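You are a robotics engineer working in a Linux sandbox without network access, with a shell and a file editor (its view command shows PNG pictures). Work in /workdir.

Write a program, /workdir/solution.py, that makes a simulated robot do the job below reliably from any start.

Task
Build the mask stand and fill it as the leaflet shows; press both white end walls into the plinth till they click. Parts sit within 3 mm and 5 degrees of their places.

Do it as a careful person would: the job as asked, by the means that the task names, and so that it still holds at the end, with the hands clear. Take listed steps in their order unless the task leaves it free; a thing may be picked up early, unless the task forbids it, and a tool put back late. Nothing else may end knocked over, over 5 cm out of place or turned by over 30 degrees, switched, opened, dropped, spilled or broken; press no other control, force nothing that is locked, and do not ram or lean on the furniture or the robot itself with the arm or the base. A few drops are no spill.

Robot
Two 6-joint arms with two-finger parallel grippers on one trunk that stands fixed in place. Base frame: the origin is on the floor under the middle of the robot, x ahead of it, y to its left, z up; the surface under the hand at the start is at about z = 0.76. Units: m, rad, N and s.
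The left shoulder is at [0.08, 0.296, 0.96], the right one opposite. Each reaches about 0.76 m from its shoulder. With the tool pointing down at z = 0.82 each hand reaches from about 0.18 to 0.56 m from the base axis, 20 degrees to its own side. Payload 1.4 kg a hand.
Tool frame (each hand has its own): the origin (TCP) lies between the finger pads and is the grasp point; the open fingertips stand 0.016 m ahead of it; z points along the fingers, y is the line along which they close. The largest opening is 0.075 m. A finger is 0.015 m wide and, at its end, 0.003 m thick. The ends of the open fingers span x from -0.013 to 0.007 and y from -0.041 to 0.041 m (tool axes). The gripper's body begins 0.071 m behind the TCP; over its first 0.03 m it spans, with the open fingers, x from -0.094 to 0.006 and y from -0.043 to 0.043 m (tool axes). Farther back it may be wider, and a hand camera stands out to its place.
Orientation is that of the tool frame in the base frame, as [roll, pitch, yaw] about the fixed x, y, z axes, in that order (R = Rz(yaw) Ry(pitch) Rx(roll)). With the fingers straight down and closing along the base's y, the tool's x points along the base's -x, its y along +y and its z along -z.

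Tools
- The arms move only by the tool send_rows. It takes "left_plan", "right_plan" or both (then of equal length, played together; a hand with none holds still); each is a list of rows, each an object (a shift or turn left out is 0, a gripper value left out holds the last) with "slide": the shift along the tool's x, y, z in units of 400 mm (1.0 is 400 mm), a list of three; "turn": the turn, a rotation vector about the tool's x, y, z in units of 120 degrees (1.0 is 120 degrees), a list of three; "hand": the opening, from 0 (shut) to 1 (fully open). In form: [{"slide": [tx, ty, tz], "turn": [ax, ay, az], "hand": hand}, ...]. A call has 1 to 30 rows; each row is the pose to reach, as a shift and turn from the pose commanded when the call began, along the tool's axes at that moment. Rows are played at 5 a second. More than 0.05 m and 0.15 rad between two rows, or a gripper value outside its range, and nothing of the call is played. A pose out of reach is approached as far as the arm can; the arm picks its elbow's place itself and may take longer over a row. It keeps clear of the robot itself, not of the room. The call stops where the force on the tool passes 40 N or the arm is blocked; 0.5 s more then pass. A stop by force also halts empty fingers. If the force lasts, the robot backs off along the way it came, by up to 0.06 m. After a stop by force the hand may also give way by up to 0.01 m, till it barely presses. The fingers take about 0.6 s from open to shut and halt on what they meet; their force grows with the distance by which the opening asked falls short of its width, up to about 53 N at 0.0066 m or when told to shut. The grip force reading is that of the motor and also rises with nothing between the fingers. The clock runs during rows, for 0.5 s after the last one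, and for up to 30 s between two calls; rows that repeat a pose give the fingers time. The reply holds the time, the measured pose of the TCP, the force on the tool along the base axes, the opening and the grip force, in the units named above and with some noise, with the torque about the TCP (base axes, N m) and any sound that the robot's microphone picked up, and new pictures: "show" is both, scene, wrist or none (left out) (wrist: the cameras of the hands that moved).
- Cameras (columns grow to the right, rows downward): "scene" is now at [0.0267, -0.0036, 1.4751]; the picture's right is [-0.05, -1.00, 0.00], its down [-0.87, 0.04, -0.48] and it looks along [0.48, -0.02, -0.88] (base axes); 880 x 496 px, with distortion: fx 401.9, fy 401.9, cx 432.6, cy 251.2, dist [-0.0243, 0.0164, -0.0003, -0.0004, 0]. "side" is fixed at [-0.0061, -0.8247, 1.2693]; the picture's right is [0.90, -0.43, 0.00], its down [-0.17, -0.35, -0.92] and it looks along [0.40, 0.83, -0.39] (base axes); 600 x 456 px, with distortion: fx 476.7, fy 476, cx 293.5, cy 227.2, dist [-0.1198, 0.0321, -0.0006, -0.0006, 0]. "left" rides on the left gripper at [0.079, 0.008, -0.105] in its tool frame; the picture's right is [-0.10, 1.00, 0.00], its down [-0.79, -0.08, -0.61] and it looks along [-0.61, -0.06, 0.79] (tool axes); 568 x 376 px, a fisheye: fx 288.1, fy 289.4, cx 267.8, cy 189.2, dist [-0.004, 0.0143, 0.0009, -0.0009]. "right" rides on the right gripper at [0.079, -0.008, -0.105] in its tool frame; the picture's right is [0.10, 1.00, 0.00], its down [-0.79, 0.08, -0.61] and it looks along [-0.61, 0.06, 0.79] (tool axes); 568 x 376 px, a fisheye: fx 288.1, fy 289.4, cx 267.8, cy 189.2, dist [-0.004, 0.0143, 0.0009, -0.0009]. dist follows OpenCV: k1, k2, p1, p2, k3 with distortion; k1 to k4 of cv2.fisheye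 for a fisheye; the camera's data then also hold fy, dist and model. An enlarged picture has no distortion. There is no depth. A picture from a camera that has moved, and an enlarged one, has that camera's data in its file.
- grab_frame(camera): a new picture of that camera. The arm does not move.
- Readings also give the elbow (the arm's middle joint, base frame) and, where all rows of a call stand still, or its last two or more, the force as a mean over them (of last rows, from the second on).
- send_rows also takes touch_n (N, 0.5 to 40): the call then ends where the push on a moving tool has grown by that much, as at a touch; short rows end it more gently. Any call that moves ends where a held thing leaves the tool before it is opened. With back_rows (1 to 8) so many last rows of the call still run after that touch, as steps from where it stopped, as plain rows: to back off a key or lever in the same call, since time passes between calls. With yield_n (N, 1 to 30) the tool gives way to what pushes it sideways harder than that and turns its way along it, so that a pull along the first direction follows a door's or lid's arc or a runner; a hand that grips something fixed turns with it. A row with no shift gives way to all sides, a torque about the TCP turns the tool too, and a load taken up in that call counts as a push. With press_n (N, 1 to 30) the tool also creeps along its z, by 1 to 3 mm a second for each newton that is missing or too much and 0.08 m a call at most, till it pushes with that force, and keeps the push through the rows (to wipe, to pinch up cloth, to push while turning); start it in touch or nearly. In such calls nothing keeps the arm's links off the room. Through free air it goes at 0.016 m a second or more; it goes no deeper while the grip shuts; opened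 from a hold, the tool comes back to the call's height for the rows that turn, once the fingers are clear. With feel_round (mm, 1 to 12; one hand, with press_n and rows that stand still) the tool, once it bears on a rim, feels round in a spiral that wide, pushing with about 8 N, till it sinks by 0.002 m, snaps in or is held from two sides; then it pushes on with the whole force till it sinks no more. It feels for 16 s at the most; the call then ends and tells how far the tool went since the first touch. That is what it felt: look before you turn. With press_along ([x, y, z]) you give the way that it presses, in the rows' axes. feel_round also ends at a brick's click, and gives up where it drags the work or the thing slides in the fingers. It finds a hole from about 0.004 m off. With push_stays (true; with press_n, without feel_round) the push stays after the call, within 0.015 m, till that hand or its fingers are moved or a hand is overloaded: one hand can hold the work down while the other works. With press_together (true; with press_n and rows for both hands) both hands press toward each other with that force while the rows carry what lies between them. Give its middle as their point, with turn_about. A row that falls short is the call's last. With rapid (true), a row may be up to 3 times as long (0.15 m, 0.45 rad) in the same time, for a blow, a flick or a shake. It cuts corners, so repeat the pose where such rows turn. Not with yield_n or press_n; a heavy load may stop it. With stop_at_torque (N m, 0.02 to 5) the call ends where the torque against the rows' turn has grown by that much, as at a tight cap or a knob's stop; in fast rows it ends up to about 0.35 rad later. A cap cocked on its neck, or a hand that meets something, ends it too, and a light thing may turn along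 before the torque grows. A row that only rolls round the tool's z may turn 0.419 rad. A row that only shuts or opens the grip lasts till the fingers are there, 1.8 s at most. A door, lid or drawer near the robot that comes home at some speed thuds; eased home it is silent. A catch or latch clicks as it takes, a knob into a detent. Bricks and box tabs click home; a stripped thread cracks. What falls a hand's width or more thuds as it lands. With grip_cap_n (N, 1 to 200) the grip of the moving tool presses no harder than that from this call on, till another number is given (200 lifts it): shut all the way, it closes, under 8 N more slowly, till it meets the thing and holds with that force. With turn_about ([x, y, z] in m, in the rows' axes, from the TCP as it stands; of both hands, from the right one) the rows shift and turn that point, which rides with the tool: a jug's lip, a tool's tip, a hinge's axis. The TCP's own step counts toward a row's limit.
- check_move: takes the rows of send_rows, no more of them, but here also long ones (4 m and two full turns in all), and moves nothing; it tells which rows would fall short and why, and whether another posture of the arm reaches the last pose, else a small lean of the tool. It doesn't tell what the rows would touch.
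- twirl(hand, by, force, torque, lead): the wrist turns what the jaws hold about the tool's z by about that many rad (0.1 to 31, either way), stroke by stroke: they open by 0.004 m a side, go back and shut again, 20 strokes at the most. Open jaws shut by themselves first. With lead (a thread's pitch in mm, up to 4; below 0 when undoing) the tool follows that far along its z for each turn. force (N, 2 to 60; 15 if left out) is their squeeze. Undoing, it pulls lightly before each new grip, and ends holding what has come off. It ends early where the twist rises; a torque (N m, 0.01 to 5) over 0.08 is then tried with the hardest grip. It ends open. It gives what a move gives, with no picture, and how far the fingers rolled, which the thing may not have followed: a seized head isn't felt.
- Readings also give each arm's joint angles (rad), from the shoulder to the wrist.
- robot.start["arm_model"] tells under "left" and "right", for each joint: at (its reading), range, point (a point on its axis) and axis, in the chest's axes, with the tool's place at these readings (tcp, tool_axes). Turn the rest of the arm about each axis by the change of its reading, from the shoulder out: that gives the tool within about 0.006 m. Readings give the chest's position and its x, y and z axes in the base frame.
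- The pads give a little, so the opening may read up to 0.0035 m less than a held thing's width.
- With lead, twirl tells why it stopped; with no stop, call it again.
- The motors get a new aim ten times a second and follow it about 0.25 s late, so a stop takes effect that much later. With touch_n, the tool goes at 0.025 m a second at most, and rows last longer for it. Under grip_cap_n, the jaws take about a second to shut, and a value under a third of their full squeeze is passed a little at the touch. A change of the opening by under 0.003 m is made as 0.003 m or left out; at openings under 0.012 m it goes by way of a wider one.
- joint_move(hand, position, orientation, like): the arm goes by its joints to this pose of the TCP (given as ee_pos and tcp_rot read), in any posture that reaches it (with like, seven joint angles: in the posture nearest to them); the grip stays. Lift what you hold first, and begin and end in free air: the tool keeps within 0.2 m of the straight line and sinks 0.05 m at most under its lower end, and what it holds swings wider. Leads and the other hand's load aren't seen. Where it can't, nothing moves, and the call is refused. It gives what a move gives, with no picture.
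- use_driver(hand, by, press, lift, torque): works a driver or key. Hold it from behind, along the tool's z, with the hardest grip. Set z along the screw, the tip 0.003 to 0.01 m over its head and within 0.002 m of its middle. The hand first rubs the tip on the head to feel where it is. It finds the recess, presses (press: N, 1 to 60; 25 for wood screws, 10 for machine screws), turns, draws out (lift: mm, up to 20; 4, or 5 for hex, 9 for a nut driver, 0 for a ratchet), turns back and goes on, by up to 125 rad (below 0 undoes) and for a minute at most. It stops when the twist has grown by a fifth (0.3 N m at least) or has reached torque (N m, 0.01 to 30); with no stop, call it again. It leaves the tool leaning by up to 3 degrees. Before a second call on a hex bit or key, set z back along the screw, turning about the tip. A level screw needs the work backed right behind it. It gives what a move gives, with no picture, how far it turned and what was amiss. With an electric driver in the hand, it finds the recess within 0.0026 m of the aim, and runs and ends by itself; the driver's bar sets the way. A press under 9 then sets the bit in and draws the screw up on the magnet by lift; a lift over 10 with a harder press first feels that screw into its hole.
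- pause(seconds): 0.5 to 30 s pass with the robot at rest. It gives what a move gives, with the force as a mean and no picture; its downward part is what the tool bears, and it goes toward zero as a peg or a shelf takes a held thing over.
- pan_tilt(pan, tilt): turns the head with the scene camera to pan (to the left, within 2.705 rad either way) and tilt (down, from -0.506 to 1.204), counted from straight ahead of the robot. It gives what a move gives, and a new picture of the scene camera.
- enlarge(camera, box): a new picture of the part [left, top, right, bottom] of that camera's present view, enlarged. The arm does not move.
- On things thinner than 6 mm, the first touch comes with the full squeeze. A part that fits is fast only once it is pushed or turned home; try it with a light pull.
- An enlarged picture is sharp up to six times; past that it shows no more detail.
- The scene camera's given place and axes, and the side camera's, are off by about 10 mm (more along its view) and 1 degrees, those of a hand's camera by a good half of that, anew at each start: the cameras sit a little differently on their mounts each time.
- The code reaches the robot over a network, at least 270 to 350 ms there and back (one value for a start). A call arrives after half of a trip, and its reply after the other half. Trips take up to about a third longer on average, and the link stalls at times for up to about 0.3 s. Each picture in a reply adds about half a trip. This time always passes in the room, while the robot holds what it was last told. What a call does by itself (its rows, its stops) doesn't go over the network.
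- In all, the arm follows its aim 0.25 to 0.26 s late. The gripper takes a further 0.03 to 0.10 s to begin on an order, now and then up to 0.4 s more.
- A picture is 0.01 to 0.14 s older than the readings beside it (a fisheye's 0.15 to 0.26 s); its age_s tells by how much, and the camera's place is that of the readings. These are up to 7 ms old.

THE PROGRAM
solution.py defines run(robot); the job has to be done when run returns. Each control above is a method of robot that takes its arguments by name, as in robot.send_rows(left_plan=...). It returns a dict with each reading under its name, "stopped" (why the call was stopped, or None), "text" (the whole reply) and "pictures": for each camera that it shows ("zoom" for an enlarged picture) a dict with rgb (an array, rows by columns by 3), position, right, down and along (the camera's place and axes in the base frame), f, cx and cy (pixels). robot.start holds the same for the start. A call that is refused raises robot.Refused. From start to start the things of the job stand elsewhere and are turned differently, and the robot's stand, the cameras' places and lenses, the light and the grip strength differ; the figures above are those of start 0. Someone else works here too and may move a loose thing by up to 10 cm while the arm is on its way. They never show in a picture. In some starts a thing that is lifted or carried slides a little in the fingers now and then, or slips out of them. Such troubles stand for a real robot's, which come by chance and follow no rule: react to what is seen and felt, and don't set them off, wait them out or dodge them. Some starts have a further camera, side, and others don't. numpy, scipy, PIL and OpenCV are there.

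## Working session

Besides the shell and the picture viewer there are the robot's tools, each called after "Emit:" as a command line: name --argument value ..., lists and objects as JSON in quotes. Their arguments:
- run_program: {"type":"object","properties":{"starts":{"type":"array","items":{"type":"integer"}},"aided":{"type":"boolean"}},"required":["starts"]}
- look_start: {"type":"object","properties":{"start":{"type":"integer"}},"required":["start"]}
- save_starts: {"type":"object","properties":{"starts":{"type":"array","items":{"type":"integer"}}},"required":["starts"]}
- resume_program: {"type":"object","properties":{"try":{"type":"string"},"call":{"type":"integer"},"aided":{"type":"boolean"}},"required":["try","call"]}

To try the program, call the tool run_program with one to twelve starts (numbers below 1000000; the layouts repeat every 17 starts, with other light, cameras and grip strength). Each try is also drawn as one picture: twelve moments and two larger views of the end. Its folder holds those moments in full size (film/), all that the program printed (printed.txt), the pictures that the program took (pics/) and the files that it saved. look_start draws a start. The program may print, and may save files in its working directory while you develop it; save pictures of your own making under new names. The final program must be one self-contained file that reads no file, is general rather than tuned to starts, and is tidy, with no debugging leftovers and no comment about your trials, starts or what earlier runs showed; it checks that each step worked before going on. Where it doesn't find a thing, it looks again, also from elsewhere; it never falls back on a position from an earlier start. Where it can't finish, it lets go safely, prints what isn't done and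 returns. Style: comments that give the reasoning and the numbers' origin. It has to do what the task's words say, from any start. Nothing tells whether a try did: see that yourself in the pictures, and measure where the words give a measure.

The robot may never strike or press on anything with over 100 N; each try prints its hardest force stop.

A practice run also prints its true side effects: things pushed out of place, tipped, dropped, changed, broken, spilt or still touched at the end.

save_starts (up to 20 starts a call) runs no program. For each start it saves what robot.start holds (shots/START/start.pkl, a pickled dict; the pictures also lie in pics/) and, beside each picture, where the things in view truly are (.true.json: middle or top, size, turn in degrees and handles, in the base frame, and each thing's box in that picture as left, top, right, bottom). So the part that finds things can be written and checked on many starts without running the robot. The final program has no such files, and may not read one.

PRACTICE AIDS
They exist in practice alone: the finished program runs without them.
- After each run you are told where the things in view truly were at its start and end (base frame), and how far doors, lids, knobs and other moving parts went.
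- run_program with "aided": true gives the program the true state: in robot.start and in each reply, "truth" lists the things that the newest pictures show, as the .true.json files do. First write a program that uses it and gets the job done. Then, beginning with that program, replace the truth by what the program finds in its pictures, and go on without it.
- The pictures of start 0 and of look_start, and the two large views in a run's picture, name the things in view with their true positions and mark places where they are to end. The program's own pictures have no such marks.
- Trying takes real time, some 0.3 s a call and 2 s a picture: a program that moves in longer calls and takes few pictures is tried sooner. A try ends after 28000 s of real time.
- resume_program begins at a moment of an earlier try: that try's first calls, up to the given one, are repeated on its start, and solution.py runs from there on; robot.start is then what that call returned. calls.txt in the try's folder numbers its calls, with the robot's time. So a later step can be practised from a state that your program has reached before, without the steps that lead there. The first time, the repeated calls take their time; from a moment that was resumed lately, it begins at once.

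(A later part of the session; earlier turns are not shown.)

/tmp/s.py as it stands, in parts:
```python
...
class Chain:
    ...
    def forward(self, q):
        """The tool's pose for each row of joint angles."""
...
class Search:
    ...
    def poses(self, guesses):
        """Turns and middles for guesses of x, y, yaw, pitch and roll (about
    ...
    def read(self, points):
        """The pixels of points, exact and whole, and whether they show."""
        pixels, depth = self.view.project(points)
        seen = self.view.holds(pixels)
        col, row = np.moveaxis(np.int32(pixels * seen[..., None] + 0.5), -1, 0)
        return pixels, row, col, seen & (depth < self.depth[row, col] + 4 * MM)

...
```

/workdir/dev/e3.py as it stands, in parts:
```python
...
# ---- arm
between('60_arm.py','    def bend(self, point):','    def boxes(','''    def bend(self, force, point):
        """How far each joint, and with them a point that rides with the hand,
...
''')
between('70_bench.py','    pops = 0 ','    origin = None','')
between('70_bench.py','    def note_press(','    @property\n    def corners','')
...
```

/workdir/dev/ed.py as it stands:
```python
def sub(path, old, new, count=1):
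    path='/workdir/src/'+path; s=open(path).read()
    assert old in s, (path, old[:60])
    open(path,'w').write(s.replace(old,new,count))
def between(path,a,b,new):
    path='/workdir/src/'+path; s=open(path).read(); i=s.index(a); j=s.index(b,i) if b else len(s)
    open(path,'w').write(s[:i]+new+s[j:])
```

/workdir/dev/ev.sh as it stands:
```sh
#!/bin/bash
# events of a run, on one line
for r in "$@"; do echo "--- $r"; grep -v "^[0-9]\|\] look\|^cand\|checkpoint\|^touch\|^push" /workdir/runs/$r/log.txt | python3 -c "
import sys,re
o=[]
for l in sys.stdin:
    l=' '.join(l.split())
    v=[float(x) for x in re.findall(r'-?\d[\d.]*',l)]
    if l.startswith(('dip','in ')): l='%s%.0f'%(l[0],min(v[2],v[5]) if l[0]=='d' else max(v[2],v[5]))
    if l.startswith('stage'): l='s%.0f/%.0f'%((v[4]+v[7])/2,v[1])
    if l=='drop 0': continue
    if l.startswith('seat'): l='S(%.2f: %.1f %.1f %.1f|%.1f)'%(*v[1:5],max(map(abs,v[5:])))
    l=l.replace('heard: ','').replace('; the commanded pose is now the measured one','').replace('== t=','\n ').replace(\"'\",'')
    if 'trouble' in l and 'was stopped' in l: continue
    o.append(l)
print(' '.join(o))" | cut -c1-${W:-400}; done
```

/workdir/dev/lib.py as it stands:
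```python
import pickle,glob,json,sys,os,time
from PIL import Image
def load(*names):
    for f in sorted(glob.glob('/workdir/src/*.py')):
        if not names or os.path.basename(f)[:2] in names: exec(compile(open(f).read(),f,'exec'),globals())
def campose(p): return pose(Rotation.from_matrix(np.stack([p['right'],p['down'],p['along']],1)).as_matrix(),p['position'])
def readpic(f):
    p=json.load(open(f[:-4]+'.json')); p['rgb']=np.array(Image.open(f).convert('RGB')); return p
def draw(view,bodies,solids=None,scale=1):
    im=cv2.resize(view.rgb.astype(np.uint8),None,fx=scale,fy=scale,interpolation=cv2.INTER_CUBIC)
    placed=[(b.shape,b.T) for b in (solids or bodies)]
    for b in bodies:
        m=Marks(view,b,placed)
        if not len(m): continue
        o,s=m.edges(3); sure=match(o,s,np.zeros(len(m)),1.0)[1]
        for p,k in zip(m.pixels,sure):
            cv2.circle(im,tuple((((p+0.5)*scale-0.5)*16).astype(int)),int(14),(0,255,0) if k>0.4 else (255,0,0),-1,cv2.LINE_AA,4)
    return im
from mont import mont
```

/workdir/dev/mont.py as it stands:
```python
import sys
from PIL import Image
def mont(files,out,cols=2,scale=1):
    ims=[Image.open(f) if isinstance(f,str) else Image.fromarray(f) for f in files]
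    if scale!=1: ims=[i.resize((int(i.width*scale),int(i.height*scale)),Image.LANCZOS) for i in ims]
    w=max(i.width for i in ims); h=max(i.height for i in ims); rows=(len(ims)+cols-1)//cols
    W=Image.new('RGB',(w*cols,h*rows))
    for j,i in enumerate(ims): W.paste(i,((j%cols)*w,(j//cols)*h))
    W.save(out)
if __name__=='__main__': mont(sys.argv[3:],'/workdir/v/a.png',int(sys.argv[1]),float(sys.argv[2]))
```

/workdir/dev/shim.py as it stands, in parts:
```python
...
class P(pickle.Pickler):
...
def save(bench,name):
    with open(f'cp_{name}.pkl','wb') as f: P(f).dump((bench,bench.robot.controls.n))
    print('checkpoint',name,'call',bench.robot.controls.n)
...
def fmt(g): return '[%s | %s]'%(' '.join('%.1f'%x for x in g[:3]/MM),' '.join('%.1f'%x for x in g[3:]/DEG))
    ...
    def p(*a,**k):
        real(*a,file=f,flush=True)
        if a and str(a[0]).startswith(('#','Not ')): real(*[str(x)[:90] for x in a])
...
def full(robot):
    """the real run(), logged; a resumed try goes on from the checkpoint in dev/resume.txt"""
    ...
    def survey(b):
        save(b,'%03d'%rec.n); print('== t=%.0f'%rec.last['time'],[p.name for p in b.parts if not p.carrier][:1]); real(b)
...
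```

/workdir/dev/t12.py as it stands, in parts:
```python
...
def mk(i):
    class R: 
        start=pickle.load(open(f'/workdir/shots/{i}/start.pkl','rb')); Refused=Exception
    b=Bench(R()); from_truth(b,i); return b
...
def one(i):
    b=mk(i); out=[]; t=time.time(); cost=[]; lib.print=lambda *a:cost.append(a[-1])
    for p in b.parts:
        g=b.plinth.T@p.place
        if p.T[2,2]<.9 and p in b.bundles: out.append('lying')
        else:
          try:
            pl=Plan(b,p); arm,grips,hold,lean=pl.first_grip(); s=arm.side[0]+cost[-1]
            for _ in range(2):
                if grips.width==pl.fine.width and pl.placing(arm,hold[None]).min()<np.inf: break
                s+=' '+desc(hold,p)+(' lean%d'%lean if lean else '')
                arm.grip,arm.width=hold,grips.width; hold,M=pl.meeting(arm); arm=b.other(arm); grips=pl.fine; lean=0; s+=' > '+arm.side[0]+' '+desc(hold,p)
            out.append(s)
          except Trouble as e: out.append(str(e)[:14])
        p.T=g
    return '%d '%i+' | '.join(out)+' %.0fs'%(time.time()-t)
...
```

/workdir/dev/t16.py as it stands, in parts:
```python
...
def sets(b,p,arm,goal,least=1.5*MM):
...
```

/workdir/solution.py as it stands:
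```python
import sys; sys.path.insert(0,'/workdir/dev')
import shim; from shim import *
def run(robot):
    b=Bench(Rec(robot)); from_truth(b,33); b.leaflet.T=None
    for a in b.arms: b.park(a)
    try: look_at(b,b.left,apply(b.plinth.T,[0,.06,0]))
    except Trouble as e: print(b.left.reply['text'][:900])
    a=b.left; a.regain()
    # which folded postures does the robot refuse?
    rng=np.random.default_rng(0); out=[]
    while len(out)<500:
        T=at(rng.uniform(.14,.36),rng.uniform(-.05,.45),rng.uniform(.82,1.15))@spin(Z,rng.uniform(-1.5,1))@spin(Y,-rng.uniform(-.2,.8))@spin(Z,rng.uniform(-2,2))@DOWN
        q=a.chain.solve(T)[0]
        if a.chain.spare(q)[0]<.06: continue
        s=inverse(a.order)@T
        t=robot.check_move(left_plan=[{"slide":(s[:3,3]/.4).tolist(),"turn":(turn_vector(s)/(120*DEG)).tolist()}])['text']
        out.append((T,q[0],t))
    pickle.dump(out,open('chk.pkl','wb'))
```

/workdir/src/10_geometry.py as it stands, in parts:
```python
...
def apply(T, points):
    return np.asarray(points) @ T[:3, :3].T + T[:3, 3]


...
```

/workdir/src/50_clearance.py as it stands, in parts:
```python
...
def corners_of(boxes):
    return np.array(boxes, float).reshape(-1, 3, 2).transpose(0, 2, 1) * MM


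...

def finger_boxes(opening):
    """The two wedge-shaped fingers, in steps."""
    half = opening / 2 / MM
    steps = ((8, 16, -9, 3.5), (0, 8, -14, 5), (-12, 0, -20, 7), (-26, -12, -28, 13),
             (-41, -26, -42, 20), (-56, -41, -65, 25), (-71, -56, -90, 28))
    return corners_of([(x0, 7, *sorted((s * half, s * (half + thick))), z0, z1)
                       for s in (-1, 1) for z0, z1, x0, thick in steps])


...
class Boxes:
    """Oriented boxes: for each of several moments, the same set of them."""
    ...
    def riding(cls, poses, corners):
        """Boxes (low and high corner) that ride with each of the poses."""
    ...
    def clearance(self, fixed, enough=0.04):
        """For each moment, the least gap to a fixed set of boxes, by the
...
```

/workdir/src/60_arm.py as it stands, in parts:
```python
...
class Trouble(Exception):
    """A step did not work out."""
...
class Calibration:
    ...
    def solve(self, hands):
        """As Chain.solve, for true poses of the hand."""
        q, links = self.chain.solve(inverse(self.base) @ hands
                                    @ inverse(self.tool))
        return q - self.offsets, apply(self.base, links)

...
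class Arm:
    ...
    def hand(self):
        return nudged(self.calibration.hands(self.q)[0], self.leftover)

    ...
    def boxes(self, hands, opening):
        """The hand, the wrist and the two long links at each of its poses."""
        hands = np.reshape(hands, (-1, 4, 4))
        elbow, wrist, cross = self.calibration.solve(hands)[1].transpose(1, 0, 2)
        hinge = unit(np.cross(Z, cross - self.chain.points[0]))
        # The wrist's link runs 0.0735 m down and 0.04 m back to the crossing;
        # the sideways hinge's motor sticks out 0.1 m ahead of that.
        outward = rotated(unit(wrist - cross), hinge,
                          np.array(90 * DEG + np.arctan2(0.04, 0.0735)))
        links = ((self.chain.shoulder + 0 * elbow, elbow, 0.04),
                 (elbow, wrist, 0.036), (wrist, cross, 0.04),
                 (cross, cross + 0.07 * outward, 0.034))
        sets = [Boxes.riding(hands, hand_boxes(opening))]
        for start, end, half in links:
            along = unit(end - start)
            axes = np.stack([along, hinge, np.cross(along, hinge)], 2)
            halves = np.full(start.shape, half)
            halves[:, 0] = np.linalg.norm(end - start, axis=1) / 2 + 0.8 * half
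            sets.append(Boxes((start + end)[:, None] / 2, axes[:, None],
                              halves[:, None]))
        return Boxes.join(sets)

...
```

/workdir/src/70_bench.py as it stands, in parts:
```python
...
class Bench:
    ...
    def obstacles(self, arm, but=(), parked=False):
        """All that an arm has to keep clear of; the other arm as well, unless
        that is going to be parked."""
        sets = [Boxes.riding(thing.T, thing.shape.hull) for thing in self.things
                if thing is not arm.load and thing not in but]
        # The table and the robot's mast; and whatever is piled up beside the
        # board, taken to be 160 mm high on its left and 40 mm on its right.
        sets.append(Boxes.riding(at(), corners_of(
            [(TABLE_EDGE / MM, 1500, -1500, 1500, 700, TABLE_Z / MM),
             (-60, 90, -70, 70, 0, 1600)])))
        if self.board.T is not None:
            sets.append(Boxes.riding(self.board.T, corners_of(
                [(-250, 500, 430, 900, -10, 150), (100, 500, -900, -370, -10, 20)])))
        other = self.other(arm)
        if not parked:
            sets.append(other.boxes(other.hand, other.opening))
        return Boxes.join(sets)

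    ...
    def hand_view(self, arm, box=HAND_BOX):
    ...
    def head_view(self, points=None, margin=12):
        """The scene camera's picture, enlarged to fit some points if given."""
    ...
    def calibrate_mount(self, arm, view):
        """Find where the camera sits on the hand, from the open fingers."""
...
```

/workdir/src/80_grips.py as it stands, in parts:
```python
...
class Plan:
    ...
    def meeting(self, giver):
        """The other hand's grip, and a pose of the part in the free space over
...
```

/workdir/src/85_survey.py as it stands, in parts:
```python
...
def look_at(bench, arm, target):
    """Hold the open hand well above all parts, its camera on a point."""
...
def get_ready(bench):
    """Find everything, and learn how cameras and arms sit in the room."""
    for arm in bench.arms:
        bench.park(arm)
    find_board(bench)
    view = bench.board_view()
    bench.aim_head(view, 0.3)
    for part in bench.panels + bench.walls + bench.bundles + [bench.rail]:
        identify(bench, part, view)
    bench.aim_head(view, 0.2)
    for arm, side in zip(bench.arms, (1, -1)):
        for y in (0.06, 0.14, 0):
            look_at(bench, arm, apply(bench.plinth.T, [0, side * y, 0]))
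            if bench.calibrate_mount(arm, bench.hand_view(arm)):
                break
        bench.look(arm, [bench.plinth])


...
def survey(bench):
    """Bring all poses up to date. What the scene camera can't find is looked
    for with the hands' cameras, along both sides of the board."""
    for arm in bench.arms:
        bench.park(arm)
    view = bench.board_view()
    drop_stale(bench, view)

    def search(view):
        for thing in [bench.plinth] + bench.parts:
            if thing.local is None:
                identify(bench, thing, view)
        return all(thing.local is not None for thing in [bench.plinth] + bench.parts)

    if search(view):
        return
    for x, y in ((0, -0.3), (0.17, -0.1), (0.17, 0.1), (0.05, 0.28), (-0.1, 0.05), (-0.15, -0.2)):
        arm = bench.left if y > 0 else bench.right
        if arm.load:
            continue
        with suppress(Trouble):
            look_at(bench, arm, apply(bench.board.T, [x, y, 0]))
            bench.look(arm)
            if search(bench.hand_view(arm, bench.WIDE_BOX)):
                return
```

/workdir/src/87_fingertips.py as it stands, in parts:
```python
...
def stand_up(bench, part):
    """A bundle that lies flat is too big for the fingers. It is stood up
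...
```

Emit:
run_program --starts '[33]'

```text
start 33: the program ran to its end; ended at 183 s after 507 calls; force stops 0; side effects: none; picture: runs/035_start33/film.png
truly, at the start (base frame, m): green panel middle [0.25, 0.317, 0.794], turned -90.0 degrees; orange panel middle [0.305, 0.317, 0.8], turned -90.0 degrees; blue panel middle [0.36, 0.317, 0.806], turned -90.0 degrees; yellow mask bundle middle [0.423, 0.315, 0.813], turned -90.0 degrees; blue mask bundle middle [0.589, 0.372, 0.782], turned -114.0 degrees; header rail middle [0.562, -0.152, 0.766], turned 82.0 degrees; grooved end wall middle [0.305, -0.11, 0.836], turned -90.0 degrees; grooved end wall middle [0.305, -0.195, 0.836], turned -90.0 degrees; mask stand plinth middle [0.325, 0.07, 0.782], turned -90.0 degrees; grey parts board middle [0.365, 0.08, 0.773], turned -90.0 degrees; wet wipe pack middle [0.284, 0.588, 0.785], turned -40.0 degrees; travel wipe sachet middle [0.303, 0.638, 0.815], turned -78.0 degrees; wet wipe pack middle [0.452, 0.609, 0.836], turned -7.0 degrees; wet wipe pack middle [0.364, 0.659, 0.785], turned -37.0 degrees; wet wipe pack middle [0.558, 0.562, 0.785], turned -4.0 degrees
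truly, at the end (base frame, m): green panel middle [0.25, 0.317, 0.794], turned -90.0 degrees; orange panel middle [0.305, 0.317, 0.8], turned -90.0 degrees; blue panel middle [0.36, 0.317, 0.806], turned -90.0 degrees; yellow mask bundle middle [0.423, 0.315, 0.813], turned -90.0 degrees; blue mask bundle middle [0.589, 0.372, 0.782], turned -114.0 degrees; header rail middle [0.562, -0.152, 0.766], turned 82.0 degrees; grooved end wall middle [0.305, -0.11, 0.836], turned -90.0 degrees; grooved end wall middle [0.305, -0.195, 0.836], turned -90.0 degrees; mask stand plinth middle [0.325, 0.07, 0.782], turned -90.0 degrees; grey parts board middle [0.365, 0.08, 0.773], turned -90.0 degrees; kitchen scale tare button middle [0.504, -0.455, 0.779], slid to -0.0 (shut 0.0, open 0.002); packing card middle [0.45, -0.61, 0.76], turned -86.0 degrees; wet wipe pack middle [0.284, 0.588, 0.785], turned -40.0 degrees; kitchen scale middle [0.59, -0.4, 0.769], turned -90.0 degrees; travel wipe sachet middle [0.303, 0.638, 0.815], turned -78.0 degrees
truly, parts that move: kitchen scale tare button slides from 0 (shut) to 2 (open) mm: -0 at the start, -0 to -0 on the way, -0 at the end
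time: 21.0
left_ee_pos: [0.2193, 0.2377, 0.9667]
left_tcp_rot: [-3.138, 0.478, 2.709]
left_contact_force: [0.7, 0.8, 1.3]
left_ft_torque: [0.01, 0.08, 0.05]
left_gripper_width: 0.0751
left_grip_force: 0.0
left_joint angles: [0.353, -0.698, 0.0, 2.358, 1.005, 1.531, -0.072]
left_elbow: [-0.0809, 0.3521, 1.162]
left hand out of reach, approached as far as the arm can: row 18 (row 18: the arm would meet the robot's body; short by 0.008 m and 0.035 rad)
right_ee_pos: [0.2702, -0.4699, 1.029]
right_tcp_rot: [-3.142, 0.262, 2.532]
right_contact_force: [0.7, 0.8, -0.4]
right_ft_torque: [-0.01, 0.0, 0.01]
right_gripper_width: 0.0751
right_grip_force: 0.1
right_joint angles: [-0.679, -0.063, 0.0, 1.679, 1.265, 1.552, -0.068]
right_elbow: [0.0631, -0.3019, 1.2231]
left joints allow a turn about the tool's z of: [1.92, -2.094]
chest position: [-0.0, -0.0002, 0.9602]
chest axes: [[1.0, 0.0, 0.0], [0
```

```bash
cd /workdir/dev; cat > t31.py <<'E'
from t12 import *
import re
out=pickle.load(open('/workdir/runs/035_start33/chk.pkl','rb'))
print(Counter(re.sub(r'[\d.]+','#',t)[:150] for *_,t in out).most_common(6))
b=mk(16); a=b.left
bad=np.array(['body' in t for *_,t in out]); T=np.array([o[0] for o in out]); q=np.array([o[1] for o in out])
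links=a.chain.solve(T)[1]
print(a.chain.points)
import matplotlib; matplotlib.use('Agg')
E
python3 t31.py 2>&1 | tail -12; cat >> t31.py <<'E'
E
sed -i '$d' t31.py; cat >> t31.py <<'E'
cam=apply
c=np.array([apply(t,[.086,0,-.115]) for t in T]); m=np.array([apply(t,[-.044,0,-.19]) for t in T])
r=lambda p:np.linalg.norm(p[:,:2]-a.chain.points[0,:2],axis=1)
for k in np.argsort(r(c))[:60]:
    print(int(bad[k]),q[k],'cam r%.0f z%.0f'%(r(c)[k]/MM,c[k,2]/MM),'tcp r%.0f z%.0f'%(r(T[:,:3,3])[k]/MM,T[k,2,3]/MM)) if k%2 else 0
print(bad.sum()); 
for k in np.flatnonzero(bad):
    if r(c)[k]>.11: print('B',q[k],'cam r%.0f z%.0f'%(r(c)[k]/MM,c[k,2]/MM),T[k,:3,3])
E
python3 t31.py | tail -n +8 | head -70
```

```text
[('every row is in reach', 395), ("left hand would fall short: row # (row #: the arm would meet the robot's body; short by # m and # rad; no clear posture reaches the last pose from her", 61), ("left hand would fall short: row # (row #: the arm would meet the robot's body; short by # m and # rad; another posture of the arm reaches the last pos", 44)]
[[0.06 0.3  0.92]
 [0.08 0.31 0.96]
 [0.13 0.33 1.22]
 [0.36 0.43 1.23]
 [0.4  0.45 1.16]
 [0.36 0.43 1.12]]
Traceback (most recent call last):
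  File "/workdir/dev/t31.py", line 9, in <module>
    import matplotlib; matplotlib.use('Agg')
    ^^^^^^^^^^^^^^^^^
ModuleNotFoundError: No module named 'matplotlib'
1 [ 0.7  -0.36  2.78  0.64  1.72  0.08] cam r16 z926 tcp r113 z821
1 [ 0.64 -0.66  2.67  0.78  1.59  0.01] cam r26 z956 tcp r147 z878
0 [-0.02 -0.71  2.25  1.24  1.62  0.24] cam r33 z1065 tcp r137 z989
1 [ 0.45 -0.88  2.86  0.88  1.94 -0.15] cam r45 z940 tcp r109 z856
0 [ 0.01 -0.71  2.06  1.23  1.69 -0.22] cam r46 z1101 tcp r167 z1047
0 [ 0.9  -0.39  2.23  1.3   1.57 -0.12] cam r47 z1072 tcp r130 z957
0 [-0.78 -0.41  1.95  1.47  1.19  0.01] cam r50 z1132 tcp r157 z1037
0 [ 0.02 -0.64  2.03  1.46  1.89 -0.28] cam r50 z1133 tcp r133 z1045
0 [-0.02 -0.5   2.07  1.38  1.74  0.34] cam r55 z1099 tcp r143 z1008
1 [ 0.24 -0.37  2.84  0.26  1.11 -0.09] cam r57 z885 tcp r188 z829
1 [ 0.07 -0.36  2.43  1.    1.26 -0.29] cam r59 z1000 tcp r151 z904
1 [-0.3  -0.11  2.59  0.66  1.51  0.  ] cam r60 z940 tcp r147 z826
1 [-0.44 -0.28  2.49  0.98  1.62  0.32] cam r63 z995 tcp r125 z877
1 [ 0.65 -0.21  2.73  0.75  1.69 -0.42] cam r63 z952 tcp r93 z824
0 [ 0.25 -0.51  2.19  1.47  1.56 -0.48] cam r63 z1098 tcp r101 z982
1 [ 0.12 -0.61  2.95  0.24  2.08 -0.29] cam r67 z898 tcp r188 z847
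0 [-0.36 -0.5   2.26  1.02  1.7   0.02] cam r68 z1042 tcp r189 z965
0 [ 0.44 -0.45  2.07  1.17  1.68 -0.05] cam r74 z1084 tcp r194 z1005
1 [ 0.53 -0.28  2.73  0.3   1.29 -0.01] cam r76 z899 tcp r201 z829
1 [-0.86 -0.18  2.39  0.95  1.41  0.15] cam r78 z1003 tcp r158 z885
1 [ 0.75 -0.27  2.59  0.55  1.96  0.15] cam r80 z933 tcp r197 z857
1 [ 0.33 -0.22  2.95  0.02  2.26 -0.41] cam r81 z897 tcp r192 z824
1 [-0.23 -1.1   2.63  1.14  1.65  0.73] cam r83 z989 tcp r110 z921
0 [-0.66 -1.02  2.24  1.28  1.42 -0.79] cam r85 z1073 tcp r126 z1026
0 [ 0.4  -0.26  2.37  0.88  1.46  0.05] cam r85 z998 tcp r187 z897
0 [-0.73 -0.48  1.95  1.23  1.31 -0.32] cam r85 z1105 tcp r202 z1047
0 [ 1.16 -0.36  2.24  1.3   2.23 -0.35] cam r86 z1107 tcp r172 z995
0 [ 0.71 -0.57  2.36  0.79  1.58  0.14] cam r89 z1013 tcp r220 z961
1 [-0.56 -0.85  2.48  1.3   1.58  0.75] cam r89 z1037 tcp r93 z938
0 [ 1.08 -0.51  2.23  1.21  2.    0.66] cam r91 z1041 tcp r164 z974
0 [ 0.15 -0.45  2.45  1.16  1.58  0.66] cam r92 z1026 tcp r115 z909
1 [-0.39 -0.2   2.4   0.85  1.21  0.19] cam r94 z999 tcp r191 z894
1 [-0.41 -0.45  2.58  0.99  1.14 -0.87] cam r94 z955 tcp r129 z880
1 [-0.84 -0.82  2.39  1.22  1.12 -0.96] cam r95 z1019 tcp r138 z968
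105
B [-0.52  0.08  2.93 -0.65  1.67  1.93] cam r285 z922 [0.34 0.43 0.82]
B [-0.8  -0.24  2.66  0.51  1.52  1.09] cam r175 z942 [0.23 0.4  0.83]
B [ 0.95 -0.3   2.63  0.78  1.64  1.89] cam r239 z956 [0.14 0.13 0.85]
B [0.71 0.07 2.37 0.76 1.48 0.6 ] cam r150 z964 [0.18 0.14 0.84]
B [-0.6  -0.44  2.87  0.12  1.37  1.64] cam r224 z977 [0.3  0.38 0.87]
B [ 0.14 -0.07  2.57  0.3   1.72  1.7 ] cam r286 z932 [0.34 0.24 0.83]
B [-0.21 -0.08  2.4   0.61  1.54  0.31] cam r131 z952 [0.29 0.33 0.86]
B [ 1.69  0.03  2.49  1.25  1.9  -1.72] cam r234 z983 [0.14 0.19 0.88]
B [ 0.3  -0.72  2.91  0.79  1.42 -1.22] cam r128 z918 [0.17 0.28 0.82]
B [-0.59 -0.01  2.48  0.67  1.53 -0.7 ] cam r142 z941 [0.2  0.42 0.83]
B [ 1.16 -0.33  2.48  0.37  2.04  0.39] cam r160 z942 [0.22 0.07 0.92]
B [-0.09 -1.12  2.7   1.12  1.5  -1.36] cam r137 z1000 [0.18 0.34 0.91]
B [-0.61 -0.16  2.3   1.18  1.12 -0.77] cam r113 z998 [0.2  0.35 0.91]
B [ 1.34 -0.26  2.68  0.37  1.55 -1.31] cam r213 z941 [0.15 0.08 0.84]
B [-1.14  0.16  2.27  1.32  1.08 -1.89] cam r215 z905 [0.16 0.41 0.87]
B [-0.54  0.2   2.18  0.74  1.56  0.14] cam r159 z954 [0.28 0.42 0.84]
B [ 1.49 -0.    2.35  0.23  1.75 -1.12] cam r274 z978 [ 0.16 -0.04  0.89]
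B [ 0.57 -0.3   2.59  0.85  2.02  1.41] cam r173 z920 [0.21 0.24 0.85]
B [ 1.26  0.29  2.05  0.87  1.56 -0.37] cam r190 z968 [0.15 0.06 0.85]
B [1.19 0.68 1.52 0.97 1.61 0.32] cam r296 z947 [ 0.19 -0.05  0.83]
B [1.56 0.54 2.04 0.77 2.34 0.23] cam r187 z910 [0.17 0.05 0.83]
B [1.1  0.16 2.38 0.02 1.84 0.27] cam r221 z873 [0.25 0.01 0.83]
B [ 0.15 -0.29  2.45  0.94  1.56  0.68] cam r120 z1000 [0.21 0.25 0.89]
B [ 1.17 -0.63  2.9   0.71  1.72 -0.93] cam r115 z940 [0.15 0.23 0.83]
B [ 1.1   0.47  1.86  0.94  1.51 -0.88] cam r278 z952 [0.22 0.04 0.83]
B [0.11 0.   2.39 0.34 2.08 0.63] cam r200 z900 [0.35 0.33 0.86]
B [0.84 0.08 2.32 0.73 1.38 1.03] cam r221 z979 [0.16 0.08 0.85]
B [ 1.21 -0.09  2.36  0.79  1.73 -0.7 ] cam r160 z992 [0.18 0.13 0.87]
B [ 1.21 -0.2   2.39  0.95  2.01  1.59] cam r226 z949 [0.16 0.12 0.88]
B [ 0.93 -0.31  2.47  0.72  2.17  0.94] cam r159 z936 [0.24 0.17 0.9 ]
B [-0.65 -0.19  2.64  0.45  1.64  1.68] cam r252 z942 [0.27 0.42 0.83]
B [ 1.15 -0.09  2.28  0.83  1.76  0.44] cam r138 z981 [0.16 0.1  0.89]
B [1.25 0.08 2.38 0.14 1.67 0.82] cam r252 z911 [ 0.15 -0.03  0.85]
B [ 0.15 -1.01  2.42  1.35  1.93  1.76] cam r153 z1054 [0.19 0.3  0.98]
B [0.95 0.18 2.22 0.96 2.16 0.78] cam r159 z938 [0.23 0.18 0.86]
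```

```bash
cd /workdir/dev; cat > t31.py <<'E'
from t12 import *
out=pickle.load(open('/workdir/runs/035_start33/chk.pkl','rb'))
b=mk(16); a=b.left
out=[o for o in out if 'another' not in o[2]]
bad=np.array(['body' in t for *_,t in out]); T=np.array([o[0] for o in out]); q=np.array([o[1] for o in out])
B=a.boxes(T,.075); keep=[k for k in range(B.middles.shape[1]) if k!=B.middles.shape[1]-4]
B=Boxes(B.middles[:,keep],B.axes[:,keep],B.halves[:,keep])
res=[]
for x1,w,z1,tx,tz in product((100,110,120,130),(35,45,55),(990,1010,1030),(80,100,120),(900,930)):
    c=B.clearance(Boxes.riding(at(),corners_of([(0,x1,300-w,300+w,700,z1),(-60,tx,-300,300,700,tz)])))
    res.append(((c[bad]>.002).sum()*3+(c[~bad]<.002).sum(),(c[bad]>.002).sum(),(c[~bad]<.002).sum(),x1,w,z1,tx,tz))
for r in sorted(res)[:5]: print(*r)
_,_,_,x1,w,z1,tx,tz=min(res)
c=B.clearance(Boxes.riding(at(),corners_of([(0,x1,300-w,300+w,700,z1),(-60,tx,-300,300,700,tz)])))
for k in np.flatnonzero(bad&(c>.002)): print(q[k],T[k,:3,3],c[k],out[k][2][60:120])
print(np.sort(c[~bad])[:30]/MM)
E
python3 t31.py
```

```text
25 6 7 130 35 990 100 900
27 6 9 130 35 1010 100 900
27 7 6 120 35 1010 100 900
27 7 6 120 45 990 100 900
27 7 6 130 35 990 80 930
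[-0.8  -0.24  2.66  0.51  1.52  1.09] [0.23 0.4  0.83] 0.04  the robot's body; short by 0.211 m and 2.251 rad; no clear 
[1.19 0.68 1.52 0.97 1.61 0.32] [ 0.19 -0.05  0.83] 0.028133221129018962  the robot's body; short by 0.072 m and 0.14 rad; no clear p
[ 1.1   0.47  1.86  0.94  1.51 -0.88] [0.22 0.04 0.83] 0.02812129996020829  the robot's body; short by 0.006 m and 0.035 rad; no clear 
[0.84 0.08 2.32 0.73 1.38 1.03] [0.16 0.08 0.85] 0.04  the robot's body; short by 0.041 m and 0.175 rad; no clear 
[ 0.76 -0.07  2.67 -0.11  1.71  0.26] [0.28 0.11 0.83] 0.024015405300432335  the robot's body; short by 0.193 m and 0.175 rad; no clear 
[ 1.2  -0.08  2.3   0.75  1.79  1.36] [0.15 0.05 0.88] 0.02486408261031127  the robot's body; short by 0.005 m and 0.017 rad; no clear 
[-11.86 -11.65 -11.51  -7.85  -7.68  -2.07   0.48   3.55   4.26   4.42   5.28   5.47   5.76  10.19  10.9   12.18  12.88  12.88  13.53  14.75  15.16  17.42  18.95  19.52  19.64  21.27  23.09  23.33
  23.51  23.7 ]
```

```bash
cd /workdir/dev; python3 - <<'E'
from ed import *
sub('70_bench.py','''        # The table and the robot's mast; and whatever is piled up beside the
        # board, taken to be 160 mm high on its left and 40 mm on its right.
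        sets.append(Boxes.riding(at(), corners_of(
            [(TABLE_EDGE / MM, 1500, -1500, 1500, 700, TABLE_Z / MM),
             (-60, 90, -70, 70, 0, 1600)])))
        if self.board.T is not None:
''','''        sets.append(Boxes.riding(at(), FIXTURES))
        # Whatever is piled up beside the board is taken to be 160 mm high on
        # its left and 40 mm on its right.
        if self.board.T is not None:
''')
sub('50_clearance.py','''

def finger_boxes''','''# The table; and the robot's mast, trunk, crossbeam and arm bases, as far as
# its own guard keeps the hands away from them.
FIXTURES = corners_of([(TABLE_EDGE / MM, 1500, -1500, 1500, 700, TABLE_Z / MM),
                       (-60, 90, -70, 70, 0, 1600), (-60, 120, -130, 130, 0, 1000),
                       (-60, 100, -300, 300, 0, 900),
                       (0, 125, 265, 335, 0, 1000), (0, 125, -335, -265, 0, 1000)])


def finger_boxes''')
sub('60_arm.py','''        links = ((self.chain.shoulder + 0 * elbow, elbow, 0.04),''','''        links = (((self.chain.shoulder + elbow) / 2, elbow, 0.04),''')
sub('60_arm.py','''"""The hand, the wrist and the two long links at each of its poses."""''','''"""The arm from the middle of its upper link on, at each pose of the hand."""''')
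sub('85_survey.py','''            look_at(bench, arm, apply(bench.plinth.T, [0, side * y, 0]))
            if bench.calibrate_mount(arm, bench.hand_view(arm)):
                break
''','''            with suppress(Trouble):
                look_at(bench, arm, apply(bench.plinth.T, [0, side * y, 0]))
                if bench.calibrate_mount(arm, bench.hand_view(arm)):
                    break
''')
s=open('t12.py').read()
s=s.replace("hold,M=pl.meeting(arm);","hold,M=pl.meeting(arm) or (hold,None); s+='' if M is not None else ' NOMEET';")
open('t12.py','w').write(s)
E
cat >> t31.py <<'E'
T=a.chain.forward(np.array([[0.35,-0.70,2.36,1.0,1.53,-0.07],[0.47,-0.81,2.48,.95,1.53,-0.07]]))
print(a.boxes(T,.075).clearance(Boxes.riding(at(),FIXTURES)))
c=a.boxes(np.array([o[0] for o in out]),.075).clearance(Boxes.riding(at(),FIXTURES[1:])); print(np.sort(c[bad])[-8:]/MM,np.sort(c[~bad])[:25]/MM)
E
python3 t31.py | tail -3; time python3 t12.py $(seq 0 16)
```

```text
  23.51  23.7 ]
[ 0.   -0.02]
[-9.45 -5.27 -3.73 -1.94 -0.47  8.12 24.02 40.  ] [-77.03 -65.2  -61.13 -57.17 -56.36 -55.49 -53.54 -51.99 -50.32 -50.25 -46.96 -45.14 -43.37 -40.32 -38.35 -35.19 -35.17 -32.14 -32.13 -29.78 -29.75 -29.71 -29.36 -29.01 -28.4 ]
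0 r1.0 | r0.8 | l1.2 | l1.1 | l1.3 | l1.5 | lying | r1.0 9s
1 r1.0 | r0.8 | l1.5 | l1.3 | l1.3 | l1.6 | l2.5 | r1.7 10s
2 r1.6 | r0.9 | l1.5 | l1.4 | l1.3 | r2.6 | l2.7 | r1.3 8s
3 r1.3 | r0.9 | l1.4 | l1.2 | l1.3 | l1.7 | l2.4 | l4.9 flatY y112 sl30 > r y0 d12 sl20 28s
4 r2.0 | r1.0 | l3.2 | l1.6 | l1.4 | l6.8 y0 d35 sl0 > r y-53 d42 sl90 y-53 d42 sl90 > l y15 d4 sl-20 | r7.0 y60 d22 sl-60 lean12 > l y-15 d-1 sl50 | l1.5 54s
5 r1.0 | r0.8 | l1.5 | l1.3 | l1.3 | l1.6 | lying | r1.1 8s
6 r1.2 | r0.9 | l1.9 | l1.4 | l1.3 | l2.0 | l6.8 y0 d22 sl-60 lean-12 > r y-45 d-1 sl40 | r1.8 41s
7 r1.0 | r0.8 | l1.2 | l1.1 | l1.3 | r1.5 | l2.1 | r1.0 9s
8 r1.0 | r0.9 | l2.8 | l1.5 | l1.4 | l2.2 | r3.6 | r6.5 flatY y-112 sl40 > l y-15 d12 sl30 22s
9 r1.0 | r0.9 | l3.3 | l2.2 | l1.8 | r5.8 y30 d12 sl-40 lean12 > l y-30 d4 sl40 | r3.7 | r1.4 23s
10 r1.0 | r0.9 | l2.9 | l1.5 | l1.4 | l1.8 | l4.5 | r1.2 22s
11 r1.2 | r0.9 | l4.0 | l2.7 | l1.9 | l7.5 y0 d12 sl20 > r y53 d43 sl-90 y53 d43 sl-90 > l y-15 d4 sl40 | l9.3 y60 d22 sl-20 lean-24 > r y-45 d-1 sl50 | r5.9 flatY y-112 sl50 > l y15 d12 sl-40 63s
12 r1.0 | r0.8 | l1.4 | l1.3 | l1.3 | lying | l2.4 | r5.1 flatY y112 sl30 > l y0 d12 sl-20 22s
13 r1.1 | r0.8 | l1.1 | l1.1 | l1.2 | l1.4 | lying | r1.1 6s
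14 r1.0 | r0.8 | l1.2 | l1.1 | l1.3 | l1.5 | l2.2 | r1.0 8s
15 l1.6 | r1.0 | l2.5 | l1.6 | l1.4 | lying | l9.2 y-60 d22 sl20 lean-24 > r y30 d-1 sl-60 | r1.8 20s
16 l1.0 | r0.9 | l1.1 | l1.1 | l1.2 | l1.4 | lying | r4.4 flatZ y-28 sl0 > l y15 d22 sl0 22s
real	1m54.213s
user	3m6.916s
sys	0m21.287s
```

```bash
cd /workdir/dev; cat >> t31.py <<'E'
T=np.array([o[0] for o in out]); B=a.boxes(T,.075)
for k in range(1,6):
    c=B.clearance(Boxes.riding(at(),FIXTURES[k:k+1])); print(k,(c[~bad]<0).sum(),(c[bad]<0).sum())
for j in range(B.middles.shape[1]-8,B.middles.shape[1]):
    c=Boxes(B.middles[:,[j]],B.axes[:,[j]],B.halves[:,[j]]).clearance(Boxes.riding(at(),FIXTURES[1:])); print('box',j,(c[~bad]<0).sum(),end='; ')
c=B.clearance(Boxes.riding(at(),FIXTURES[2:3]))
for k in np.flatnonzero(~bad&(c<0))[:8]: print(T[k,:3,3],c[k])
E
python3 t31.py | tail -14
```

```text
[-9.45 -5.27 -3.73 -1.94 -0.47  8.12 24.02 40.  ] [-77.03 -65.2  -61.13 -57.17 -56.36 -55.49 -53.54 -51.99 -50.32 -50.25 -46.96 -45.14 -43.37 -40.32 -38.35 -35.19 -35.17 -32.14 -32.13 -29.78 -29.75 -29.71 -29.36 -29.01 -28.4 ]
1 29 18
2 29 20
3 1 21
4 5 41
5 0 0
box 14 17; box 15 13; box 16 13; box 17 29; box 18 0; box 19 13; box 20 16; box 21 13; [0.23 0.05 0.85] -0.00014028511938186938
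[ 0.17 -0.01  1.  ] -0.015988369553317894
[0.21 0.14 0.98] -0.0009782354722147057
[0.26 0.04 0.95] -0.015542377214976227
[0.16 0.14 0.87] -0.029705366119906484
[0.14 0.15 0.96] -0.026408372340711084
[0.23 0.08 0.84] -0.022161584625301878
[ 0.16 -0.03  0.99] -0.011076658491736058
```

```bash
cd /workdir/dev; cat > stand.py <<'E'
import sys; sys.path.insert(0,'/workdir/dev')
import shim; from shim import *
def run(robot):
    real=lib.get_ready
    def gr(b):
        real(b); p=[p for p in b.bundles if p.T is None or p.T[2,2]<.7][0]
        creep=Arm.creep
        def c(s,q):
            n=len(q)
            if n>45:
                creep(s,q[:n-22]); snap(s); q=q[n-22:]
            creep(s,q); snap(s)
        def snap(s):
            v=b.hand_view(s,[60,0,480,280]); w=b.head_view(p.corners,30); k=b.robot.controls.n
            Image.fromarray(np.hstack([cv2.resize(x.rgb,(420,260)) for x in (v,w)]).astype(np.uint8)).save('s%03d.jpg'%k)
        Arm.creep=c
        survey(b); stand_up(b,p); print('# stood',fmt(gap(b.board.T@at(.155),p.T))); raise Trouble('x')
    lib.get_ready=gr; lib.print=lambda *a:None if str(a[0]).startswith('Not done') else print(*a)
    full(robot)
E
cp stand.py ../solution.py
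```

```text
(no output)
```

Emit:
run_program --starts '[22,30,32,33]'

```text
start 22: the program ran to its end; ended at 220 s after 78 calls; force stops 0; side effects: none; picture: runs/036_start22/film.png
truly, at the start (base frame, m): green panel middle [0.3, 0.217, 0.794], turned -90.0 degrees; orange panel middle [0.355, 0.217, 0.8], turned -90.0 degrees; blue panel middle [0.41, 0.217, 0.806], turned -90.0 degrees; yellow mask bundle middle [0.473, 0.215, 0.813], turned -90.0 degrees; blue mask bundle middle [0.62, 0.171, 0.782], turned -102.0 degrees; header rail middle [0.52, -0.23, 0.793], turned -90.0 degrees; grooved end wall middle [0.355, -0.21, 0.836], turned -90.0 degrees; grooved end wall middle [0.355, -0.295, 0.836], turned -90.0 degrees; mask stand plinth middle [0.375, -0.03, 0.782], turned -90.0 degrees; grey parts board middle [0.415, -0.02, 0.773], turned -90.0 degrees; wet wipe pack middle [0.334, 0.488, 0.785], turned -40.0 degrees; travel wipe sachet middle [0.353, 0.538, 0.815], turned -78.0 degrees; wet wipe pack middle [0.502, 0.509, 0.836], turned -7.0 degrees; wet wipe pack middle [0.414, 0.559, 0.785], turned -37.0 degrees; wet wipe pack middle [0.608, 0.462, 0.785], turned -4.0 degrees
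truly, at the end (base frame, m): green panel middle [0.299, 0.217, 0.794], turned -90.0 degrees; orange panel middle [0.354, 0.217, 0.8], turned -90.0 degrees; blue panel middle [0.409, 0.217, 0.806], turned -90.0 degrees; yellow mask bundle middle [0.471, 0.215, 0.813], turned -91.0 degrees; blue mask bundle middle [0.565, 0.26, 0.817], turned -90.0 degrees; header rail middle [0.52, -0.23, 0.793], turned -90.0 degrees; grooved end wall middle [0.355, -0.21, 0.836], turned -90.0 degrees; grooved end wall middle [0.355, -0.295, 0.836], turned -90.0 degrees; travel wipe sachet middle [0.353, 0.538, 0.815], turned -78.0 degrees; wet wipe pack middle [0.334, 0.488, 0.785], turned -40.0 degrees; wet wipe pack middle [0.414, 0.559, 0.785], turned -37.0 degrees; wet wipe pack middle [0.502, 0.509, 0.836], turned -7.0 degrees; travel wipe sachet middle [0.283, 0.666, 0.766], turned -126.0 degrees; travel wipe sachet middle [0.303, 0.697, 0.778], turned -114.0 degrees; wet wipe pack middle [0.497, 0.648, 0.834], turned -165.0 degrees; wet wipe pack middle [0.464, 0.656, 0.785], turned -33.0 degrees
truly, parts that move: kitchen scale tare button slides from 0 (shut) to 2 (open) mm: -0 at the start, -0 to -0 on the way, -0 at the end
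# stood [-0.4 280.8 0.0 | -0.0 0.1 0.2]
Not finished: x.
# end t=220 real=231 calls=78

start 30: the program ran to its end; ended at 221 s after 80 calls; force stops 0; side effects: none; picture: runs/036_start30/film.png
truly, at the start (base frame, m): green panel middle [0.25, 0.267, 0.794], turned -90.0 degrees; orange panel middle [0.305, 0.267, 0.8], turned -90.0 degrees; blue panel middle [0.36, 0.267, 0.806], turned -90.0 degrees; yellow mask bundle middle [0.447, 0.244, 0.813], turned 69.0 degrees; blue mask bundle middle [0.57, 0.271, 0.79], turned 87.0 degrees; header rail middle [0.413, -0.248, 0.793], turned 92.0 degrees; grooved end wall middle [0.305, -0.16, 0.836], turned -90.0 degrees; grooved end wall middle [0.305, -0.245, 0.836], turned -90.0 degrees; mask stand plinth middle [0.325, 0.02, 0.782], turned -90.0 degrees; grey parts board middle [0.365, 0.03, 0.773], turned -90.0 degrees; wet wipe pack middle [0.284, 0.538, 0.785], turned -40.0 degrees; travel wipe sachet middle [0.303, 0.588, 0.815], turned -78.0 degrees; wet wipe pack middle [0.452, 0.559, 0.836], turned -7.0 degrees; wet wipe pack middle [0.364, 0.609, 0.785], turned -37.0 degrees; wet wipe pack middle [0.558, 0.512, 0.785], turned -4.0 degrees; wet wipe pack middle [0.542, 0.615, 0.876], turned -88.0 degrees
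truly, at the end (base frame, m): green panel middle [0.249, 0.267, 0.794], turned -90.0 degrees; orange panel middle [0.304, 0.267, 0.8], turned -90.0 degrees; blue panel middle [0.359, 0.267, 0.806], turned -90.0 degrees; yellow mask bundle middle [0.447, 0.244, 0.813], turned 69.0 degrees; blue mask bundle middle [0.515, 0.272, 0.817], turned 90.0 degrees; header rail middle [0.413, -0.248, 0.793], turned 92.0 degrees; grooved end wall middle [0.305, -0.16, 0.836], turned -90.0 degrees; grooved end wall middle [0.305, -0.245, 0.836], turned -90.0 degrees; travel wipe sachet middle [0.303, 0.588, 0.815], turned -78.0 degrees; wet wipe pack middle [0.284, 0.538, 0.785], turned -40.0 degrees; wet wipe pack middle [0.452, 0.559, 0.836], turned -7.0 degrees; wet wipe pack middle [0.364, 0.609, 0.785], turned -37.0 degrees; kitchen scale tare button middle [0.504, -0.505, 0.779], slid to -0.0 (shut 0.0, open 0.002); wet wipe pack middle [0.542, 0.615, 0.876], turned -88.0 degrees; wet wipe pack middle [0.447, 0.698, 0.834], turned -165.0 degrees; packing card middle [0.45, -0.66, 0.76], turned -86.0 degrees
truly, parts that move: kitchen scale tare button slides from 0 (shut) to 2 (open) mm: -0 at the start, -0 to -0 on the way, -0 at the end
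# stood [-7.6 242.1 -0.0 | 0.0 0.3 -0.3]
Not finished: x.
# end t=220 real=251 calls=80

start 32: the program ran to its end; ended at 167 s after 56 calls; force stops 0; side effects: none; picture: runs/036_start32/film.png
truly, at the start (base frame, m): green panel middle [0.4, 0.317, 0.794], turned -90.0 degrees; orange panel middle [0.455, 0.317, 0.8], turned -90.0 degrees; blue panel middle [0.51, 0.318, 0.806], turned -90.0 degrees; yellow mask bundle middle [0.708, 0.13, 0.789], turned -90.0 degrees; blue mask bundle middle [0.654, 0.405, 0.817], turned -85.0 degrees; header rail middle [0.535, -0.258, 0.793], turned -14.0 degrees; grooved end wall middle [0.455, -0.11, 0.836], turned -90.0 degrees; grooved end wall middle [0.455, -0.195, 0.836], turned -90.0 degrees; mask stand plinth middle [0.475, 0.07, 0.782], turned -90.0 degrees; grey parts board middle [0.515, 0.08, 0.773], turned -90.0 degrees; kitchen scale tare button middle [0.654, -0.455, 0.779], slid to -0.0 (shut 0.0, open 0.002); wet wipe pack middle [0.434, 0.588, 0.785], turned -40.0 degrees; packing card middle [0.6, -0.61, 0.76], turned -86.0 degrees; travel wipe sachet middle [0.453, 0.638, 0.815], turned -78.0 degrees
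truly, at the end (base frame, m): green panel middle [0.4, 0.317, 0.794], turned -90.0 degrees; orange panel middle [0.455, 0.317, 0.8], turned -90.0 degrees; blue panel middle [0.51, 0.317, 0.806], turned -90.0 degrees; yellow mask bundle middle [0.711, 0.137, 0.785], turned -91.0 degrees; blue mask bundle middle [0.654, 0.405, 0.817], turned -85.0 degrees; header rail middle [0.535, -0.258, 0.793], turned -14.0 degrees; grooved end wall middle [0.455, -0.11, 0.836], turned -90.0 degrees; grooved end wall middle [0.455, -0.195, 0.836], turned -90.0 degrees; wet wipe pack middle [0.434, 0.588, 0.785], turned -40.0 degrees; travel wipe sachet middle [0.453, 0.638, 0.815], turned -78.0 degrees; wet wipe pack middle [0.514, 0.659, 0.785], turned -37.0 degrees; travel wipe sachet middle [0.383, 0.766, 0.766], turned -126.0 degrees; wet wipe pack middle [0.602, 0.609, 0.836], turned -7.0 degrees; travel wipe sachet middle [0.403, 0.797, 0.778], turned -114.0 degrees; packing card middle [0.6, -0.61, 0.76], turned -86.0 degrees
truly, parts that move: kitchen scale tare button slides from 0 (shut) to 2 (open) mm: -0 at the start, -0 to -0 on the way, -0 at the end
Not finished: no hand can get at the lying yellow bundle.
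# end t=166 real=194 calls=56

start 33: the program ran to its end; ended at 164 s after 56 calls; force stops 0; side effects: none; picture: runs/036_start33/film.png
truly, at the start (base frame, m): green panel middle [0.25, 0.317, 0.794], turned -90.0 degrees; orange panel middle [0.305, 0.317, 0.8], turned -90.0 degrees; blue panel middle [0.36, 0.317, 0.806], turned -90.0 degrees; yellow mask bundle middle [0.423, 0.315, 0.813], turned -90.0 degrees; blue mask bundle middle [0.589, 0.372, 0.782], turned -114.0 degrees; header rail middle [0.562, -0.152, 0.766], turned 82.0 degrees; grooved end wall middle [0.305, -0.11, 0.836], turned -90.0 degrees; grooved end wall middle [0.305, -0.195, 0.836], turned -90.0 degrees; mask stand plinth middle [0.325, 0.07, 0.782], turned -90.0 degrees; grey parts board middle [0.365, 0.08, 0.773], turned -90.0 degrees; wet wipe pack middle [0.284, 0.588, 0.785], turned -40.0 degrees; travel wipe sachet middle [0.303, 0.638, 0.815], turned -78.0 degrees; wet wipe pack middle [0.452, 0.609, 0.836], turned -7.0 degrees; wet wipe pack middle [0.364, 0.659, 0.785], turned -37.0 degrees; wet wipe pack middle [0.558, 0.562, 0.785], turned -4.0 degrees
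truly, at the end (base frame, m): green panel middle [0.25, 0.317, 0.794], turned -90.0 degrees; orange panel middle [0.305, 0.317, 0.8], turned -90.0 degrees; blue panel middle [0.36, 0.317, 0.806], turned -90.0 degrees; yellow mask bundle middle [0.423, 0.315, 0.813], turned -90.0 degrees; blue mask bundle middle [0.516, 0.372, 0.817], turned -90.0 degrees; header rail middle [0.562, -0.152, 0.766], turned 82.0 degrees; grooved end wall middle [0.305, -0.11, 0.836], turned -90.0 degrees; grooved end wall middle [0.305, -0.195, 0.836], turned -90.0 degrees; wet wipe pack middle [0.284, 0.588, 0.785], turned -40.0 degrees; travel wipe sachet middle [0.303, 0.638, 0.815], turned -78.0 degrees; wet wipe pack middle [0.452, 0.609, 0.836], turned -7.0 degrees; wet wipe pack middle [0.364, 0.659, 0.785], turned -37.0 degrees; kitchen scale tare button middle [0.504, -0.455, 0.779], slid to -0.0 (shut 0.0, open 0.002); packing card middle [0.45, -0.61, 0.76], turned -86.0 degrees; wet wipe pack middle [0.542, 0.665, 0.876], turned -87.0 degrees; wet wipe pack middle [0.447, 0.748, 0.834], turned -165.0 degrees
truly, parts that move: kitchen scale tare button slides from 0 (shut) to 2 (open) mm: -0 at the start, -0 to -0 on the way, -0 at the end
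# stood [-7.6 294.0 0.0 | -0.0 0.6 -0.3]
Not finished: x.
# end t=163 real=183 calls=56
```

```bash
cd /workdir/dev; W=330 ./ev.sh 036_start30 036_start32; ls ../runs/036_start30/s*.jpg ../runs/036_start32/s*.jpg | xargs -n1 basename | tr '\n' ' '; python3 mont.py 2 0.8 $(ls ../runs/036_start30/s*.jpg | awk 'NR%4!=0' | head -6) $(ls ../runs/036_start32/s*.jpg | awk 'NR%4!=0' | head -6)
```

```text
--- 036_start30
lying [ 10.66 156.6 -13.47 18.47 331.42 -13.01] [ 0.94 -0.04 0.34] stroker left 1.4 [ 0.26 -0.01 -0.97] [-0.02 -1. -0. ] start [2.16 0.44 4.27] start [-2.08 0.3 -1.47] start [-1.87 -0.6 -2.97] end [ 3.4 -1.02 1.26] 
 122 [left wall] lying [ 4.79 155.93 -11.67 8.15 330.88 -9.45] [ 0.99 -0.02 0.12] stroker left 1.9 [ 0.17 -0. -0.98] [-0.02 -1. -0. ] start [-0.37 0.39 -0.53] end [ 4.52 -0.4 0.87] 
 167 [left wall] lying [ 4.6 157.47 -12.59 10.48 332.36 -10.61] [ 1. -0.03 0.03] stroker left 2.7 [ 0.17 -0. -0.98] [-0.02 -1. -0. ] start [ 0.47 0.07 -0.67] end [ 1.47 -0.62 -0.87] 
 213 [left wall] # stood [-7.6 242.1 -0.0 | 0.0 0.3 -0.3] Not finished: x. # end t=220 real=251 calls=80
--- 036_start32
lying [ 0.73 125.02 -6.59 4.36 -24.9 -9.78] [0.96 0.02 0.27] stroker left 7.2 [ 0.76 0.06 -0.64] [ 0.07 -1. -0. ] start [-0.65 -0.96 -1.97] start [ 0.12 -1.1 0.79] end [ 3.73 1.12 -0.01] 
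 113 [left wall] lying [ -7.54 125.06 6.41 -2.3 -24.74 0.73] [0.99 0.03 0.11] stroker left 1.8 [ 0.86 0.06 -0.5 ] [-0.07 1. -0. ] start [-0.09 1.12 0.5 ] end [-2.75 0.78 -1.73] 
 154 [left wall] lying [ 4.86 133.11 -7.12 6.8 -16.8 -11.95] [0.99 0.01 0.12] stroker left inf [ 0. 0. -1.] [0.82 0.57 0. ] Not finished: no hand can get at the lying yellow bundle. # end t=166 real=194 calls=56
s031.jpg s034.jpg s037.jpg s040.jpg s050.jpg s053.jpg s056.jpg s059.jpg s069.jpg s072.jpg s075.jpg s078.jpg s026.jpg s029.jpg s032.jpg s035.jpg s047.jpg s050.jpg s053.jpg 
```

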